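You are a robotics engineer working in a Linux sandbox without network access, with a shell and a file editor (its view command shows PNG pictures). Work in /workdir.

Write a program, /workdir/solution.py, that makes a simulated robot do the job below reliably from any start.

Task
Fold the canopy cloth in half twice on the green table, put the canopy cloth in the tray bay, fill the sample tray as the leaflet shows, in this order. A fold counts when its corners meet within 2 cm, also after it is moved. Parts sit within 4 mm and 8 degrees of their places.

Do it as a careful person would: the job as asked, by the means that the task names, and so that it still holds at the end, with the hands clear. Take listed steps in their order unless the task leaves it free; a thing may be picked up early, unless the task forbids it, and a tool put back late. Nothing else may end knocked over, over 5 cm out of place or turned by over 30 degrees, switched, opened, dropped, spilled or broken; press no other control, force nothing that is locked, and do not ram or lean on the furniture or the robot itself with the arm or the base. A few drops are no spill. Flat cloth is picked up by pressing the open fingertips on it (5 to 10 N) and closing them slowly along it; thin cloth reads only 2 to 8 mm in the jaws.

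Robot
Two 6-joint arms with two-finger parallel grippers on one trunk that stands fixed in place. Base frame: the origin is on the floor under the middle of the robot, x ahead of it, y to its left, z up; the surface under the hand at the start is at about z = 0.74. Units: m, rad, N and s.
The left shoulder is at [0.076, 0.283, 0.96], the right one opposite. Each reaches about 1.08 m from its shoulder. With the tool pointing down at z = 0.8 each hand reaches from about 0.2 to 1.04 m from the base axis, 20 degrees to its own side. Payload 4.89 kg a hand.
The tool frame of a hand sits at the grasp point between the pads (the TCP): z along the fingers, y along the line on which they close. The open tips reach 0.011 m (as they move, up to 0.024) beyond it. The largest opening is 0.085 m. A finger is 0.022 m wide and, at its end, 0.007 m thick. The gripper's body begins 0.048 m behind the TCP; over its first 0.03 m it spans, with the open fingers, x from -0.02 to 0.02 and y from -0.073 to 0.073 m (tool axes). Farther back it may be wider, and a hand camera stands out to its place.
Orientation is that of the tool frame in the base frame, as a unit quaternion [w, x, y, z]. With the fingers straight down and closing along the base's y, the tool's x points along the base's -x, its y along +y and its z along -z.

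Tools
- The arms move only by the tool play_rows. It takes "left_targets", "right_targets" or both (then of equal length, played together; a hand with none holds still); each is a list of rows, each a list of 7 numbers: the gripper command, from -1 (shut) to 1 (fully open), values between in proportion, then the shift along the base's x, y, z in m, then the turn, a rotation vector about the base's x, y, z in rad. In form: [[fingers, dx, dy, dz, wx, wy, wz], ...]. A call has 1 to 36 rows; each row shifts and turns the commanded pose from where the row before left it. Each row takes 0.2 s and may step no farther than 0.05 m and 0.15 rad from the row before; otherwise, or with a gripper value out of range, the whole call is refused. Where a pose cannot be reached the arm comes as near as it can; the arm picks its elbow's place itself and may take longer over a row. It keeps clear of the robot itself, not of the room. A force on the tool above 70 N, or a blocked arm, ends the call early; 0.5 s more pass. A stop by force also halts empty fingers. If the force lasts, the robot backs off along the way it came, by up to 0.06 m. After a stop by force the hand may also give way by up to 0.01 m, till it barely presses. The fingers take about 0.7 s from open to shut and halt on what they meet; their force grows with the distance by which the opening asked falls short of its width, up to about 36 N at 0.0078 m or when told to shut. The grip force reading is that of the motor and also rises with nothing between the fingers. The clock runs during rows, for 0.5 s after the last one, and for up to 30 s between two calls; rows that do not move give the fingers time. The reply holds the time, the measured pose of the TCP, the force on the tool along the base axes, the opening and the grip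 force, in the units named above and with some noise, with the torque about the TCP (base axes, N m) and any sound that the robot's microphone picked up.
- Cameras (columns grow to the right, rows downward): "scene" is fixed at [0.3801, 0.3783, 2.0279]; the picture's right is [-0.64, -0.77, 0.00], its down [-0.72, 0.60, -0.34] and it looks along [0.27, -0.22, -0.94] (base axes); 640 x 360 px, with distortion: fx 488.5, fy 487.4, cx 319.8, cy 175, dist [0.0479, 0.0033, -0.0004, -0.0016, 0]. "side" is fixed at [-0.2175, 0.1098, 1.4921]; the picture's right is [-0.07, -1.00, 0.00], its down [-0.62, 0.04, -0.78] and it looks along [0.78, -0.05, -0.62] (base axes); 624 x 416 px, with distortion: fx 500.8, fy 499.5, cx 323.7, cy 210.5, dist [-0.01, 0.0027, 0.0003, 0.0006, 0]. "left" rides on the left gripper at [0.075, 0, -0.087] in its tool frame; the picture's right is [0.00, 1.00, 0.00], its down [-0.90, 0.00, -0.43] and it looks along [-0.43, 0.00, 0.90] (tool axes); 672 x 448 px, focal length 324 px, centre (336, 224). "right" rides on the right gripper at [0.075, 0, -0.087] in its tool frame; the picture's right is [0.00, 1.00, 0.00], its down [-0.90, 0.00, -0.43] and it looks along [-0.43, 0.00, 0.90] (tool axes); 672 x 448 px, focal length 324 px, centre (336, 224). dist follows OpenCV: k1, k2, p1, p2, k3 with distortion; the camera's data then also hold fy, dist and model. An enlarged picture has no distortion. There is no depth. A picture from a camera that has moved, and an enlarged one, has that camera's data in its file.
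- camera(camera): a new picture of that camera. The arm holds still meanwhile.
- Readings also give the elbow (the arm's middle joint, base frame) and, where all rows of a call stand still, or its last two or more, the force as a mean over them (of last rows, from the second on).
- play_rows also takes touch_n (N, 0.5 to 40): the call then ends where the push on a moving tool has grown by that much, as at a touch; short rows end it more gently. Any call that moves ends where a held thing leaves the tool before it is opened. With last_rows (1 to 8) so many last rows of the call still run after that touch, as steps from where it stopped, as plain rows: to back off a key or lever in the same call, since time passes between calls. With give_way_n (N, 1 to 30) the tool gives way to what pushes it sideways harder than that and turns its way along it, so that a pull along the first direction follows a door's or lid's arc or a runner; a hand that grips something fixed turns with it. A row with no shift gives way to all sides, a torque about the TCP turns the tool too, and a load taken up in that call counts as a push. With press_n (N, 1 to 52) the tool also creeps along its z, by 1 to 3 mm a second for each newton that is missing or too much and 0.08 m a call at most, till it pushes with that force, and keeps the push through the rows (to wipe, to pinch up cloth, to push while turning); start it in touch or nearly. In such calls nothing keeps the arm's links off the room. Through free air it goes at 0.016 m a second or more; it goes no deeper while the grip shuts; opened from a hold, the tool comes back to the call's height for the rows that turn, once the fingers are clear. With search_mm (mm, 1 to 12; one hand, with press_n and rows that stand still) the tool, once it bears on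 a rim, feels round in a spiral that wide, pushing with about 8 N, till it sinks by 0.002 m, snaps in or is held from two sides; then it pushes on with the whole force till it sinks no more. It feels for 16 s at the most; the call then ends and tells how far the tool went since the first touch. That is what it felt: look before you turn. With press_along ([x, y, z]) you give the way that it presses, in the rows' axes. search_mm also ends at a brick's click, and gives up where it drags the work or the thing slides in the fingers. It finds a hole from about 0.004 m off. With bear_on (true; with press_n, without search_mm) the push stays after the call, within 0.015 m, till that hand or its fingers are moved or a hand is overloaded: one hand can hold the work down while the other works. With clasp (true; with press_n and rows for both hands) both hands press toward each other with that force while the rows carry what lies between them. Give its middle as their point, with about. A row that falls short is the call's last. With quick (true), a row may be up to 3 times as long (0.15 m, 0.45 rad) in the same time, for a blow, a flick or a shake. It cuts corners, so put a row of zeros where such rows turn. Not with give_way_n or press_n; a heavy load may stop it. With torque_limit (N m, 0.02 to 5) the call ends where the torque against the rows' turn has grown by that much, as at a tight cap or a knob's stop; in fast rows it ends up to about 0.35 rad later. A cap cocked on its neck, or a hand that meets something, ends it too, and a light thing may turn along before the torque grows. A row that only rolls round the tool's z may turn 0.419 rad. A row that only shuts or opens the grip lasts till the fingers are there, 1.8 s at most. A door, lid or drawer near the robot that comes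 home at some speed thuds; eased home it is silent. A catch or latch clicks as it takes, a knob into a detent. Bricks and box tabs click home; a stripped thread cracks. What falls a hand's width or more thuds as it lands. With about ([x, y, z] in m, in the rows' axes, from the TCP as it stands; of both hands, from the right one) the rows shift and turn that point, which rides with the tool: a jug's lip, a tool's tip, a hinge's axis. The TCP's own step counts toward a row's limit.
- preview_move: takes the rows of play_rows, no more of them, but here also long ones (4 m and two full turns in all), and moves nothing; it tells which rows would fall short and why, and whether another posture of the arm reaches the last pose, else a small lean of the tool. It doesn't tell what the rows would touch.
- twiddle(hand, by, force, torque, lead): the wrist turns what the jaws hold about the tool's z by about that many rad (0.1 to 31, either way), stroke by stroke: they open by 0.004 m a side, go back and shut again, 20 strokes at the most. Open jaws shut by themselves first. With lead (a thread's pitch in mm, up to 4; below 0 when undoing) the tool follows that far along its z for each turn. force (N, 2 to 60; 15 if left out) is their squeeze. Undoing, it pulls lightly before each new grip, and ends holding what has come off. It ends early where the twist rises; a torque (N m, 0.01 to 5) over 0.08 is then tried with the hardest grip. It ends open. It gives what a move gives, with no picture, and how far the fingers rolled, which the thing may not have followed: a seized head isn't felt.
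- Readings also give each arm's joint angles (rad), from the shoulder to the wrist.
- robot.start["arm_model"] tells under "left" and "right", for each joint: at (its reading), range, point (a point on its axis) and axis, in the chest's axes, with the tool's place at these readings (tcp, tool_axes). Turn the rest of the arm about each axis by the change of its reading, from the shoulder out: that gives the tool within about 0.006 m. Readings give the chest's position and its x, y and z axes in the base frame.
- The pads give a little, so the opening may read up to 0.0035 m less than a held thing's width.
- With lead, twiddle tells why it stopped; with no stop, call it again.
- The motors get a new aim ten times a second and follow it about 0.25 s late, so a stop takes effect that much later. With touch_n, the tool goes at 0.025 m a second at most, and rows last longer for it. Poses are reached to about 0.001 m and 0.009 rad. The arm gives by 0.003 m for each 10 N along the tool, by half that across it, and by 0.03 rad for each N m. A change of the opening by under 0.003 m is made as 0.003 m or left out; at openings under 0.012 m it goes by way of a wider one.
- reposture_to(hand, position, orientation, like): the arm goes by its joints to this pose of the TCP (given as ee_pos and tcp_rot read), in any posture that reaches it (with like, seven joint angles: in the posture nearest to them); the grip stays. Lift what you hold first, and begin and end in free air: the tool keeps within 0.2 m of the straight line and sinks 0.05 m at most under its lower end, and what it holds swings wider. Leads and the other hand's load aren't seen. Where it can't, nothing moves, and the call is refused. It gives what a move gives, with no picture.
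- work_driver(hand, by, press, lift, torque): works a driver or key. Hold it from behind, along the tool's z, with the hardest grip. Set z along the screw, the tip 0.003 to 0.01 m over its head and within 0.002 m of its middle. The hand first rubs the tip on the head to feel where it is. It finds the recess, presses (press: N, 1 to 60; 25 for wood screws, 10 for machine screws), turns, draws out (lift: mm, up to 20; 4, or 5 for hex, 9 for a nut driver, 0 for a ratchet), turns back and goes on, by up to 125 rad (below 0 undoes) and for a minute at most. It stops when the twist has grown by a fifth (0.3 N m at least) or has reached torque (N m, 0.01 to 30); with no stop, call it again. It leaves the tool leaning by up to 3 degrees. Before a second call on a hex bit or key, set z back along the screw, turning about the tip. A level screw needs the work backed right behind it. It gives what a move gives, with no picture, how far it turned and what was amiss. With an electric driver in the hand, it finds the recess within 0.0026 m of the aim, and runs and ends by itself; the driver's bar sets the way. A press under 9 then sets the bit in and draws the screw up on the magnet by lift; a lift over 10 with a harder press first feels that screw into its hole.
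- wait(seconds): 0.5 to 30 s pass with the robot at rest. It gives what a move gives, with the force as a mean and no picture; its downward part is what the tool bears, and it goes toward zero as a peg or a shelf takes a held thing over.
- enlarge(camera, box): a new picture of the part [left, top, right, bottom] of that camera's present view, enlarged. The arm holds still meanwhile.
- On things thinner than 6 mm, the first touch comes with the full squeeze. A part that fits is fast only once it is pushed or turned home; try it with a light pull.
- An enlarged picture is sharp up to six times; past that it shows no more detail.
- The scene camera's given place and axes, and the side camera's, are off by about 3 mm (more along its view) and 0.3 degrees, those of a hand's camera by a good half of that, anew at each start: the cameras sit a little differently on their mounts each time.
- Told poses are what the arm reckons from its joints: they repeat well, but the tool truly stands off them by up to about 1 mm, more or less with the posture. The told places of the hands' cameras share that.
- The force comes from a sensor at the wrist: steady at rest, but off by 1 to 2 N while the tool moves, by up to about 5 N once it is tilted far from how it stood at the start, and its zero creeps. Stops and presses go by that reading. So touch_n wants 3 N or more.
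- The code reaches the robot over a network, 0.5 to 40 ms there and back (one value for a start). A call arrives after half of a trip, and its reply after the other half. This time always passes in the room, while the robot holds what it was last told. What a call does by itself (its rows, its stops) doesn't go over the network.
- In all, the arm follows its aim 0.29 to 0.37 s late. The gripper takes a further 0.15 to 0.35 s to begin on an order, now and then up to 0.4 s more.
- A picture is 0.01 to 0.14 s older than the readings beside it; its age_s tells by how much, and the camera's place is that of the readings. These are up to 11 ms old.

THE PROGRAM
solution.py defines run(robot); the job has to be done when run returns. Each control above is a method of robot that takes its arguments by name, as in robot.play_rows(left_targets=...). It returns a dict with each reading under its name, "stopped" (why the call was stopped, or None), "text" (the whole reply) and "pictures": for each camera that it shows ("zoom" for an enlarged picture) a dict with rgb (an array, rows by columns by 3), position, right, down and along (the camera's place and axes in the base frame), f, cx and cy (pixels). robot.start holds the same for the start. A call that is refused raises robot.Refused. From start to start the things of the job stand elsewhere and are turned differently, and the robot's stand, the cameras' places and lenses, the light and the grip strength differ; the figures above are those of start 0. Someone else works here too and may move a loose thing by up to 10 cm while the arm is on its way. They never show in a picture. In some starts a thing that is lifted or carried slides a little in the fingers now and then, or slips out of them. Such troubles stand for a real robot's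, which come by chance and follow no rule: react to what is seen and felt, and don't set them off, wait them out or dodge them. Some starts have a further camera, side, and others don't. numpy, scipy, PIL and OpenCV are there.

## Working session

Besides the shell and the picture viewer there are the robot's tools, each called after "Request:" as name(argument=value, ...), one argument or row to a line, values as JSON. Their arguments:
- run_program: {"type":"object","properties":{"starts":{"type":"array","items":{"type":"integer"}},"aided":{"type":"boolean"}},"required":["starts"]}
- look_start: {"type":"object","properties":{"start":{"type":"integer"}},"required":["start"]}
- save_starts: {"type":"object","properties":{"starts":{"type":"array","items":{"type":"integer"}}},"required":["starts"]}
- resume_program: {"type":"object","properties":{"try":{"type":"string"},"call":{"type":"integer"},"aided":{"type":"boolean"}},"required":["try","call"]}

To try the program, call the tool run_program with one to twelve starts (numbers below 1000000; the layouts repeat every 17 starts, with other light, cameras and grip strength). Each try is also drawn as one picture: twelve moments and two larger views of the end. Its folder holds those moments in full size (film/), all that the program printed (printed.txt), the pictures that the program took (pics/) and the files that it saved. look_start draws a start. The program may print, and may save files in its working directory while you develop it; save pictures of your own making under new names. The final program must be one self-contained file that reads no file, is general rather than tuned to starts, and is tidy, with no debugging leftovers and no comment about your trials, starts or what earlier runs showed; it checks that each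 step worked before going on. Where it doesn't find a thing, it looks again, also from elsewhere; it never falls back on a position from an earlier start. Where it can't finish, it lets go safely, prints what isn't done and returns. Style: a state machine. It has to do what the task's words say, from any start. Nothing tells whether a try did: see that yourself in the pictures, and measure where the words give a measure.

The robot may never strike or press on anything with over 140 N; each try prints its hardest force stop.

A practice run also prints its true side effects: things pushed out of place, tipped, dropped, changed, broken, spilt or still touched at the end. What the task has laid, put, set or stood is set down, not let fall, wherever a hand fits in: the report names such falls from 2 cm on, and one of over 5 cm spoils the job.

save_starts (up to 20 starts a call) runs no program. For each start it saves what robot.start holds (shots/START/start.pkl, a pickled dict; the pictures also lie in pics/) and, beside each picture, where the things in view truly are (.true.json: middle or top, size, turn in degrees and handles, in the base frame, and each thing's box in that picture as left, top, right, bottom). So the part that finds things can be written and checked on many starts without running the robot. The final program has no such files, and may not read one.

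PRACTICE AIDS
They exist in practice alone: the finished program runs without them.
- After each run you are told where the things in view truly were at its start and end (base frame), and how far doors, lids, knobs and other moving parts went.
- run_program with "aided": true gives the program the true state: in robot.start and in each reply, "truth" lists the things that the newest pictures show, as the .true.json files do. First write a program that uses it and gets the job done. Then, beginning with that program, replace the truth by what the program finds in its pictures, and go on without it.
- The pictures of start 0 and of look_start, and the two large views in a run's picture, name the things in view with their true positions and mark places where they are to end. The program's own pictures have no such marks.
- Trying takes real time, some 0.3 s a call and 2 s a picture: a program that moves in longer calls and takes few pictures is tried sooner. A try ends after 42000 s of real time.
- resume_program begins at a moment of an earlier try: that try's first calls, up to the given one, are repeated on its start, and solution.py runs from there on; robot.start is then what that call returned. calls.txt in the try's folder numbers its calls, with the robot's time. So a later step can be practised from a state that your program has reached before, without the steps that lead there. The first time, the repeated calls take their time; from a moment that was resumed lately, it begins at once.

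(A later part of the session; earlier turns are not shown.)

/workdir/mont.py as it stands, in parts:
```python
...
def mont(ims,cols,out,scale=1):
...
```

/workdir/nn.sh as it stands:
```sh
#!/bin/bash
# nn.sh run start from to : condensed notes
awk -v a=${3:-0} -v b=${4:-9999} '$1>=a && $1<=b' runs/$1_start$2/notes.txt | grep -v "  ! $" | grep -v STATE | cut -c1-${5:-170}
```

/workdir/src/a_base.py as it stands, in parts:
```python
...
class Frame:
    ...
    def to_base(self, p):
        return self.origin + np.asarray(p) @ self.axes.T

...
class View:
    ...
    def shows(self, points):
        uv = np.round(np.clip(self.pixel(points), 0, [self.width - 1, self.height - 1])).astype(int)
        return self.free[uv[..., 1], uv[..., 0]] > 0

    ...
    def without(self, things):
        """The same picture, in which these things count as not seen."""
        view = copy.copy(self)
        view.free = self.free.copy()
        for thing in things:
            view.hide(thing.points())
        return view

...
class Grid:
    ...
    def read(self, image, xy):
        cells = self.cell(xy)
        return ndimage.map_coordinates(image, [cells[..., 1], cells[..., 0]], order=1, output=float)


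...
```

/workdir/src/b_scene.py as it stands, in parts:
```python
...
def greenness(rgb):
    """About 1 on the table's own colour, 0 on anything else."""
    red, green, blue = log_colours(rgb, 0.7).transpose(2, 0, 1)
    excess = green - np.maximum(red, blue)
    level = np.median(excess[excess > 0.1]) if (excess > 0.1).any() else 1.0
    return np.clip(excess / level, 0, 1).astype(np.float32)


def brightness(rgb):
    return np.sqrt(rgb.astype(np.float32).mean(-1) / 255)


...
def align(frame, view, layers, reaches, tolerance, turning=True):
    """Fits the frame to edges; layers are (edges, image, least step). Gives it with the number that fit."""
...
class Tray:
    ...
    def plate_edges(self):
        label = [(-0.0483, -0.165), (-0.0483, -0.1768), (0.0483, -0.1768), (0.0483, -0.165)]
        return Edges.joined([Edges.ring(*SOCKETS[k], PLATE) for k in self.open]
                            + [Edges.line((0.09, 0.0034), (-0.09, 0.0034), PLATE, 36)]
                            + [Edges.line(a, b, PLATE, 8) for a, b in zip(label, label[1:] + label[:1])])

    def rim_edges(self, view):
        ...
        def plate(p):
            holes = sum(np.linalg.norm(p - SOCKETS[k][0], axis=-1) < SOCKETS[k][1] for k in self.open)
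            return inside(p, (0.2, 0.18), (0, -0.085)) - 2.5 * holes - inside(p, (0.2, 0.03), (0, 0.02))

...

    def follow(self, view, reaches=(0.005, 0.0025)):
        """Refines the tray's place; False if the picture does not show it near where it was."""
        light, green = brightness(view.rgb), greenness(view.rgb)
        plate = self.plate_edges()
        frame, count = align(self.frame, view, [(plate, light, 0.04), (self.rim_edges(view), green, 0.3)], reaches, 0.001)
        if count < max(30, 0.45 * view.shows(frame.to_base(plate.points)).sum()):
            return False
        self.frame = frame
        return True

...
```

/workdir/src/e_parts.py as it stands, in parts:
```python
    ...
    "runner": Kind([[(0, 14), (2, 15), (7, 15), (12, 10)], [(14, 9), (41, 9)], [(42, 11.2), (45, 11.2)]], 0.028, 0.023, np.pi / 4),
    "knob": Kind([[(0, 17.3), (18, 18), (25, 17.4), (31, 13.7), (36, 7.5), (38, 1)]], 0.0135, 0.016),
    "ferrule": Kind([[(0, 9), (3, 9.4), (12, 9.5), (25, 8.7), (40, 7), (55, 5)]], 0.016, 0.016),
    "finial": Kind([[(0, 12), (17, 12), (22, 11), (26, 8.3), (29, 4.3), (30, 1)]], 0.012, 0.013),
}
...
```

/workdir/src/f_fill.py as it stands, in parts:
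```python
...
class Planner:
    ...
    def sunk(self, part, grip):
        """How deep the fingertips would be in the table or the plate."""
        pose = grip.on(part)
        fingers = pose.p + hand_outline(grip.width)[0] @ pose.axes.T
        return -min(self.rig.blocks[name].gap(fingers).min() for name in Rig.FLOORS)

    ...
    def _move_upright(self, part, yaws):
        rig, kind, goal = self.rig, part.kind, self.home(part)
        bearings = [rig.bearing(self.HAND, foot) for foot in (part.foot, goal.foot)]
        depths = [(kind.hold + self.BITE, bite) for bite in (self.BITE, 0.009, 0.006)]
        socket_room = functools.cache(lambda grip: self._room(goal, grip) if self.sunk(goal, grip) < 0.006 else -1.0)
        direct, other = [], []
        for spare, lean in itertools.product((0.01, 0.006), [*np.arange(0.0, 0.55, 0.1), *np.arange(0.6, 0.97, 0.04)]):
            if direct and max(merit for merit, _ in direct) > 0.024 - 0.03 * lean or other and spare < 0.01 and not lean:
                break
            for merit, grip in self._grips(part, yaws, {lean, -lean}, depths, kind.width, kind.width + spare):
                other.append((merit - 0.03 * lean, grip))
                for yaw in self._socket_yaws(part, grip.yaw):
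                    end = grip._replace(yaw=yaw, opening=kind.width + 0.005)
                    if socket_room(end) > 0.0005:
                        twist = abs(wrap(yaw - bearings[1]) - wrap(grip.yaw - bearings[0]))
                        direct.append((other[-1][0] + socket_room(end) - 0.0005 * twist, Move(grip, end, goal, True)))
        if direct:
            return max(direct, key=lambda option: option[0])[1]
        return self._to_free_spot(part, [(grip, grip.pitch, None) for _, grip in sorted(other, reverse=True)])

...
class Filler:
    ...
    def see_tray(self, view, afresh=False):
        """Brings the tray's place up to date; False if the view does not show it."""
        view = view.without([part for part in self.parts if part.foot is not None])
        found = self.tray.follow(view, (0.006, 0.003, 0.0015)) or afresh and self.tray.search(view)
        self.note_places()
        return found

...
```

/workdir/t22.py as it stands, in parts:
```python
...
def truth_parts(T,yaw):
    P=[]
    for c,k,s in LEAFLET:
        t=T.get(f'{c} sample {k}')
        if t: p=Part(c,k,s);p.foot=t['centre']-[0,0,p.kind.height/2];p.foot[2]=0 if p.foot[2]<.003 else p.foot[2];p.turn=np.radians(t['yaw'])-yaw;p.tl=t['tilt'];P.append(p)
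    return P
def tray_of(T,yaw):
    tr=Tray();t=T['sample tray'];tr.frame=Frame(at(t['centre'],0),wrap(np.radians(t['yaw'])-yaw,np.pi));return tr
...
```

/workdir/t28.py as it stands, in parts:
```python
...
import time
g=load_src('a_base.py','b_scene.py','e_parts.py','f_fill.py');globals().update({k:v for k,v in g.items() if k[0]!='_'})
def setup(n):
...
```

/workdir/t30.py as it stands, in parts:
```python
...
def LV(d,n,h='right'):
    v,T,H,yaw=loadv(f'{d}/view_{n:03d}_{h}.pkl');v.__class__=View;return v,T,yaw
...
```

```bash
cd /workdir; for d in runs/029_* runs/030_*; do awk -v d=$d '/PICK/{p=$4" "$5" "$7} /left the tool/{print d, $1, $2, p, $7}' $d/notes.txt; done; ./nn.sh 030 114 414 421; ./nn.sh 030 114 447 454;  ./nn.sh 030 114 479 485; ./nn.sh 030 114 510 520; grep -B9 "left the tool" runs/030_start62/notes.txt | grep -v "! $" | cut -c1-150
```

```text
runs/029_start0 176 281 brown ferrule w16.8 8
runs/029_start10 128 196 blue handle w39.6 7
runs/029_start4 209 332 brown ferrule w18.2 20
runs/029_start6 202 340 pink knob w34.8 7
runs/030_start114 96 169 red handle w39.6 13
runs/030_start114 420 716 silver finial w23.2 6
runs/030_start114 453 773 silver finial w23.2 8
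runs/030_start114 484 825 silver finial w23.7 1
runs/030_start62 267 366 silver finial w23.6 1
runs/030_start64 51 84 red handle w40.3 14
414 707 EXAMINE silver finial True 0.44 [-0.8 -0.1 -0. ] [566. -93.   0.] [0. 0. 1.]
414 707 PLAN silver finial 0.3s [3.39  0.    0.024 0.012 0.024 0.034] [3.931 0.   ] seat tilt0
415 709 r [566. -93. 112.] F[ 1. -0. -0.] w33.6 []
416 710 r [566. -94.  42.] F[0. 0. 1.] w33.6 []
417 712 r [567. -94.  12.] F[ 0. -0.  0.] w33.6 ['touch_n']
418 713 r [567. -94.  12.] F[0. 0. 1.] w23.2 []
418 713 PICK silver finial True w23.2
418 713 WAY 0.1s 33 [[566, -94, 55], [527, -131, 55], [491, -170, 55], [454, -209, 55], [417, -248, 75], [367, -259, 79], [313, -261, 79], [260, -263, 73], [206, -265, 73
419 714 r [567. -93.  31.] F[ 0.  0. -1.] w23.2 []
420 716 r [ 501. -160.   33.] F[1. 0. 0.] w12.7 []
420 716   ! stopped in row 6 (right hand): the held thing left the tool; the commanded pose is now the measured one
421 718 r [ 512. -156.   45.] F[-0.  1. -0.] w12.7 []
447 764 EXAMINE silver finial True 0.46 [-0.5  0.7 -0. ] [ 554. -107.    0.] [0. 0. 1.]
447 764 PLAN silver finial 0.3s [3.4   0.    0.024 0.012 0.024 0.034] [3.931 0.   ] seat tilt0
448 766 r [ 554. -107.  112.] F[1. 0. 0.] w34.0 []
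449 767 r [ 554. -107.   43.] F[0. 0. 0.] w34.0 []
450 769 r [ 554. -107.   12.] F[-0. -0.  0.] w34.0 ['touch_n']
451 770 r [ 554. -107.   12.] F[ 0. -0.  1.] w23.2 []
451 770 PICK silver finial True w23.2
451 770 WAY 0.1s 31 [[554, -107, 55], [519, -148, 55], [482, -187, 55], [438, -219, 55], [394, -250, 55], [340, -254, 79], [286, -258, 73], [232, -262, 73]]
452 771 r [ 554. -108.   32.] F[ 1. -0. -1.] w23.2 []
453 773 r [ 453. -208.   32.] F[ 0.  0. -0.] w12.7 []
453 773   ! stopped in row 8 (right hand): the held thing left the tool; the commanded pose is now the measured one
454 775 r [ 453. -208.   33.] F[ 0.  0. -0.] w34.0 []
479 820 r [ 508. -151.  113.] F[1. 0. 0.] w34.0 []
480 821 r [ 510. -152.   42.] F[0. 0. 0.] w34.0 []
481 823 r [ 508. -151.   12.] F[ 0. -0.  0.] w34.0 ['touch_n']
482 824 r [ 508. -151.   11.] F[ 0. -0.  0.] w23.7 []
482 824 PICK silver finial True w23.7
482 824 WAY 0.1s 27 [[508, -151, 55], [484, -182, 55], [455, -206, 55], [420, -225, 55], [386, -245, 55], [349, -253, 79], [310, -256, 79], [271, -259, 73], [232, -262, 7
483 825 r [ 508. -151.   32.] F[ 0. -0. -1.] w17.2 []
484 825 r [ 508. -151.   32.] F[ 0. -0. -0.] w12.7 []
484 825   ! stopped in row 1 (right hand): the held thing left the tool; the commanded pose is now the measured one
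485 827 r [ 508. -151.   32.] F[-0. -0. -1.] w34.0 []
510 872 r [ 509. -150.  112.] F[ 0. -0. -0.] w34.0 []
511 873 r [ 509. -150.   42.] F[-0. -0.  0.] w34.0 []
512 875 r [ 508. -149.   12.] F[ 0. -0.  0.] w34.0 ['touch_n']
513 876 r [ 508. -150.   12.] F[0. 0. 1.] w23.7 []
513 876 PICK silver finial True w23.7
513 876 WAY 0.1s 27 [[508, -150, 55], [484, -181, 55], [455, -205, 55], [421, -225, 55], [386, -244, 55], [349, -253, 79], [310, -256, 79], [271, -259, 73], [232, -262, 7
514 877 r [ 508. -150.   32.] F[ 0.  0. -1.] w23.7 []
515 881 r [ 205. -264.   50.] F[ 1.  0. -0.] w23.7 []
516 881 TRAY True [ 230.7 -121.9    0. ] 0.22 true [ 230.8 -123.    12. ]
516 881 HELD silver finial [-0.6 -0.5  0.9]
517 882 r [ 207. -265.   48.] F[ 0. -0. -0.] w23.7 []
518 884 r [ 206. -265.   18.] F[ 0. -1.  2.] w23.7 ['touch_n']
518 884 INSERT silver finial True [-0.3  0.3  0.9]
519 886 r [ 206. -265.   18.] F[0. 0. 0.] w29.5 []
520 887 r [ 206. -264.   48.] F[ 0. -0. -1.] w29.5 []
262 360 r [421.  28. 113.] F[-0. -1.  1.] w33.8 []
263 361 r [421.  29.  43.] F[-1. -0.  1.] w33.8 []
264 363 r [421.  30.  12.] F[-1. -0.  2.] w33.8 ['touch_n']
265 364 r [421.  30.  12.] F[-1. -1.  1.] w23.6 []
265 364 PICK silver finial True w23.6
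265 364 STATE carry_part 
265 364 WAY 0.1s 28 [[425, 27, 55], [412, -29, 55], [397, -86, 55], [379, -141, 55], [349, -186, 105], [299, -216, 105], [249, -246, 98]]
266 365 r [421.  30.  32.] F[-0. -1.  1.] w19.8 []
267 366 r [420.  28.  33.] F[-0.  1.  3.] w12.9 []
267 366   ! stopped in row 1 (right hand): the held thing left the tool; the commanded pose is now the measured one
```

```bash
cd /workdir; grep "TRAY False" runs/030_*/notes.txt; cat > t31.py <<'E'
from t30 import *
ims=[]
for d in glob.glob('runs/030_*'):
    seated=set();cur=None
    for l in open(d+'/notes.txt'):
        w=l.split()
        if w[2] in('PLAN',): cur=w[3]+' '+w[4]
        if w[2]=='STATE' and w[3]=='count_part': seated.add(cur)
        if 'TRAY False' in l:
            v,T,yaw=LV(d,int(w[0]));P=truth_parts(T,yaw);tr=tray_of(T,yaw)
            for p in P:
                if p.name in seated: tr.open.discard(p.socket)
            v=v.without(P);plate=tr.plate_edges()
            fr,c=align(tr.frame,v,[(plate,brightness(v.rgb),.04),(tr.rim_edges(v),greenness(v.rgb),.3)],(.006,.003,.0015),.001)
            print(d,c,v.shows(fr.to_base(plate.points)).sum(),fr.origin-tr.frame.origin);ims.append(v.rgb[...,::-1]*(.5+.5*v.free[...,None]))
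mont([i.astype(np.uint8) for i in ims],2,'tmp/a.png',1)
E
python3 t31.py
```

```text
runs/030_start62/notes.txt:215 296 TRAY False [ 227.6 -121.8    0. ] -0.48 true [ 232.3 -124.8   12. ]
runs/030_start74/notes.txt:254 362 TRAY False [ 226.8 -122.     0. ] -0.06 true [ 229.7 -122.6   12. ]
runs/030_start62 0 7 [0. 0. 0.]
runs/030_start74 28 16 [-0.002  0.     0.   ]
```

View /workdir/tmp/a.png

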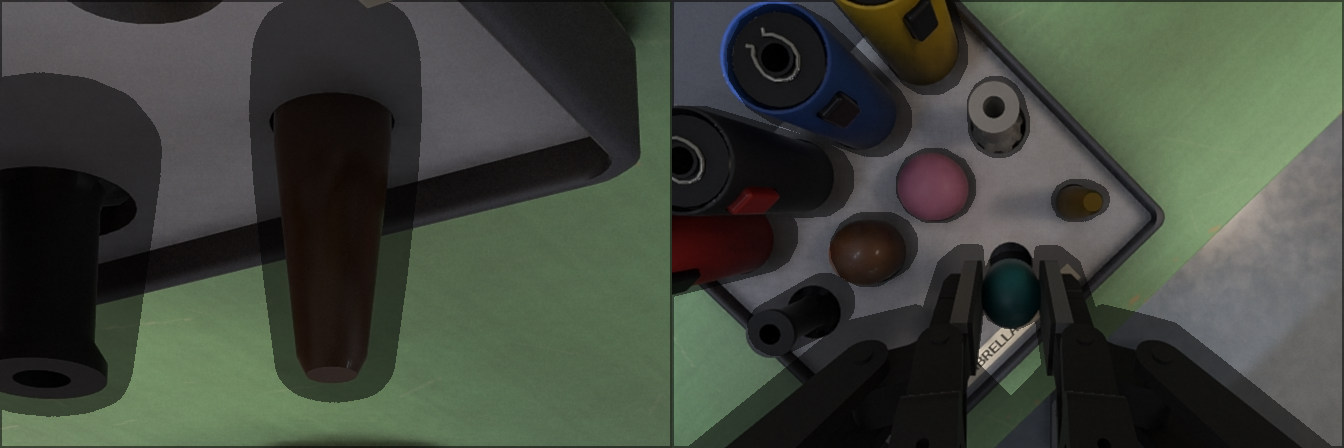

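```bash
cd /workdir/src; python3 - <<'E'
s=open('e_parts.py').read()
s=s.replace("(36, 7.5), (38, 1)]], 0.0135, 0.016)","(36, 7.5), (38, 1)]], 0.01, 0.016)")
s=s.replace("(40, 7), (55, 5)]], 0.016, 0.016)","(40, 7), (55, 5)]], 0.009, 0.016)")
s=s.replace("(29, 4.3), (30, 1)]], 0.012, 0.013)","(29, 4.3), (30, 1)]], 0.007, 0.013)")
open('e_parts.py','w').write(s)
s=open('f_fill.py').read()
s=s.replace("if self.sunk(goal, grip) < 0.006 else","if self.sunk(goal, grip) < 0.0075 else")
s=s.replace("self.tray.follow(view, (0.006, 0.003, 0.0015))","self.tray.follow(view, (0.006, 0.003, 0.0015), 18)")
open('f_fill.py','w').write(s)
s=open('b_scene.py').read()
s=s.replace("def follow(self, view, reaches=(0.005, 0.0025)):","def follow(self, view, reaches, least=30):").replace("if count < max(30, 0.45","if count < max(least, 0.45")
open('b_scene.py','w').write(s)
E
cd ..; (python3 t28.py up 0 1 3 5 7 8 9 14 15 16 > tmp/a.txt &  python3 t28.py up 2 4 6 10 11 12 13 > tmp/b.txt; wait); cat tmp/a.txt tmp/b.txt; grep -h "SNAP fold_once" runs/02[1-8]*/notes.txt | cut -c1-220; cat snaps.py
```

```text
0 18s S S S S S S S S S S S S
1 8s S S S S S S S S S S S S
3 16s S S S S S S S S S S S S
5 9s S-0.2 S S S S0.2 S S S S0.2 S S S
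7 6s S S S S S S S S S S S S
8 6s S S S S S S S S S S S S
9 8s S S S S S S S S S S S S
14 9s S S S S S S S S S S S S
15 15s S S S S S S S S S S S S
16 11s S S0.1 S S S S S S S S S S
2 19s S0.2 AS S0.3 S S S S S S S S S
4 9s S AS S S S0.3 S S S S0.4 S S S
6 13s S S0.2 AS S S S S S0.3 S S S AS
10 15s S S0.2 S0.2 AS S S S S S S S S
11 16s S S S0.4 S S S S S AS S AS S
12 15s S S AS S0.2 S S S S S S S S
13 10s AS S S S0.1 S S S S0.4 S S S S
194 435 SNAP fold_once-fold_agai [[-194, -143, 3], [-182, -143, 1], [102, -153, 1], [88, -127, 1]] top13 pairs[13, 29, 296] area0.53 sides [286. 147. 294. 137.] flaws [94. 81. 92. 90.]
205 458 SNAP fold_once-fold_agai [[-181, -141, 3], [-175, -144, 1], [101, -161, 1], [91, -136, 1]] top32 pairs[8, 27, 283] area0.49 sides [262. 143. 285. 140.] flaws [89. 83. 98. 93.]
216 481 SNAP fold_once-fold_agai [[-184, -138, 2], [-180, -144, 1], [103, -158, 1], [90, -135, 1]] top23 pairs[7, 26, 288] area0.51 sides [273. 147. 289. 139.] flaws [89. 80. 96. 92.]
198 455 SNAP fold_once-fold_agai [[-181, -148, 1], [-185, -142, 9], [98, -142, 1], [100, -158, 1]] top22 pairs[11, 16, 286] area0.49 sides [275. 133. 285. 141.] flaws [85. 97. 92. 85.]
209 480 SNAP fold_once-fold_agai [[-166, -143, 1], [-167, -135, 10], [94, -138, 1], [100, -153, 1]] top20 pairs[12, 16, 268] area0.48 sides [275. 134. 265. 142.] flaws [92. 96. 92. 85.]
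220 498 SNAP fold_once-fold_agai [[-159, -141, 1], [-160, -133, 10], [83, -124, 1], [95, -143, 1]] top21 pairs[12, 22, 255] area0.47 sides [274. 137. 256. 140.] flaws [97. 92. 95. 85.]
201 467 SNAP fold_once-fold_agai [[-191, -152, 4], [-186, -155, 1], [88, -140, 1], [85, -140, 7]] top22 pairs[7, 7, 279] area0.49 sides [279. 145. 282. 128.] flaws [95. 82. 87. 96.]
212 490 SNAP fold_once-fold_agai [[-183, -150, 3], [-180, -153, 1], [77, -145, 1], [73, -145, 6]] top22 pairs[5, 6, 260] area0.47 sides [262. 148. 262. 134.] flaws [91. 81. 88. 94.]
223 515 SNAP fold_once-fold_agai [[-170, -146, 2], [-168, -149, 1], [76, -144, 1], [72, -145, 6]] top26 pairs[4, 6, 246] area0.45 sides [254. 146. 248. 134.] flaws [91. 82. 88. 90.]
332 741 SNAP fold_once-fold_agai [[-181, -147, 1], [-183, -157, 3], [95, -146, 8], [85, -148, 18]] top18 pairs[10, 14, 278] area0.50 sides [281. 140. 281. 134.] flaws [89. 86. 88. 92.]
249 536 SNAP fold_once-fold_agai [[92, -142, 2], [-193, -143, 1], [-191, -141, 8], [85, -139, 5]] top16 pairs[8, 8, 285] area0.51 sides [280. 137. 285. 141.] flaws [85. 86. 90. 86.]
146 308 SNAP fold_once-fold_agai [[-176, -140, 6], [86, -140, 1], [90, -139, 2], [-192, -141, 5]] top14 pairs[4, 16, 282] area0.51 sides [282. 139. 283. 139.] flaws [85. 85. 88. 87.]
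317 711 SNAP fold_once-fold_agai [[-196, -147, 14], [-177, -169, 23], [94, -147, 1], [79, -142, 1]] top25 pairs[16, 30, 290] area0.50 sides [274. 136. 295. 138.] flaws [ 88.  87. 100.  88.]
293 618 SNAP fold_once-fold_agai [[-163, -143, 9], [84, -155, 0], [92, -142, 19], [-186, -142, 2]] top19 pairs[24, 24, 279] area0.51 sides [278. 139. 286. 142.] flaws [84. 85. 85. 89.]
313 696 SNAP fold_once-fold_agai [[95, -142, 5], [89, -142, 12], [-193, -140, 8], [-190, -141, 1]] top12 pairs[8, 9, 288] area0.51 sides [279. 141. 287. 140.] flaws [85. 84. 87. 86.]
145 304 SNAP fold_once-fold_agai [[95, -141, 4], [-184, -140, 8], [-194, -138, 1], [92, -145, 3]] top12 pairs[5, 12, 289] area0.51 sides [278. 135. 288. 144.] flaws [83. 89. 88. 87.]
125 270 SNAP fold_once-fold_agai [[91, -144, 8], [80, -143, 2], [-199, -140, 3], [-193, -139, 3]] top22 pairs[6, 13, 290] area0.50 sides [279. 138. 286. 138.] flaws [87. 86. 90. 86.]
245 517 SNAP fold_once-fold_agai [[98, -149, 16], [84, -140, 24], [-194, -142, 4], [-178, -137, 1]] top24 pairs[17, 18, 292] area0.51 sides [277. 139. 289. 141.] flaws [84. 87. 91. 87.]
129 279 SNAP fold_once-fold_agai [[97, -148, 5], [-187, -140, 6], [-189, -138, 1], [95, -153, 1]] top14 pairs[5, 6, 286] area0.50 sides [283. 137. 280. 142.] flaws [84. 88. 91. 86.]
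328 697 SNAP fold_once-fold_agai [[97, -218, 1], [100, -157, 1], [-173, -142, 5], [-151, -141, 2]] top25 pairs[21, 61, 280] area0.49 sides [276. 134. 286. 141.] flaws [ 85.  93. 102.  88.]
from vis import *
def load(f):
    d,C=pickle.load(open(f,'rb'));sh=Sheet.__new__(Sheet);sh.__dict__=d;g=Grid.__new__(Grid);g.__dict__=d['grid'];sh.grid=g;sh.stripes=sh.stripes.astype(np.float32)
    return sh,C
if __name__=='__main__':
    os.system('rm -f tmp/a.png')
    cols=int(sys.argv[3]);ims=[]
    for run in sorted(glob.glob('runs/'+sys.argv[1])):
        fs=sorted(f for t in sys.argv[2].split(',') for f in glob.glob(run+'/snap_*'+t+'*.pkl'))
        if len(sys.argv)>5: fs=eval('fs['+sys.argv[5]+']')
        for f in fs:
            sh,C=load(f);im=draw(sh,C,run.split('start')[-1]+' '+f.split('snap_')[-1][:-4]);ims.append(cv2.resize(im,(500,500)))
        while len(ims)%cols and len(sys.argv)<=6: ims.append(np.zeros((500,500,3),np.uint8))
    mont(ims,cols,'tmp/a.png',float(sys.argv[4]))
```

```bash
cd /workdir && wc -l src/*.py && cat build.sh
```

```text
   483 src/a_base.py
   261 src/b_scene.py
   161 src/c_sheet.py
   524 src/d_cloth.py
   128 src/dbg.py
   310 src/e_parts.py
   376 src/f_fill.py
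   295 src/g_job.py
    37 src/x_carry.py
    17 src/x_drop.py
    10 src/x_look.py
     9 src/x_parts.py
    73 src/x_pinch.py
     2 src/x_res.py
    21 src/x_spread.py
  2707 total
#!/bin/bash
# build.sh a b c -> solution.py ; stdin appended if "-" is given
cd /workdir/src; cat "$@" > /workdir/solution.py; python3 -m py_compile /workdir/solution.py
```

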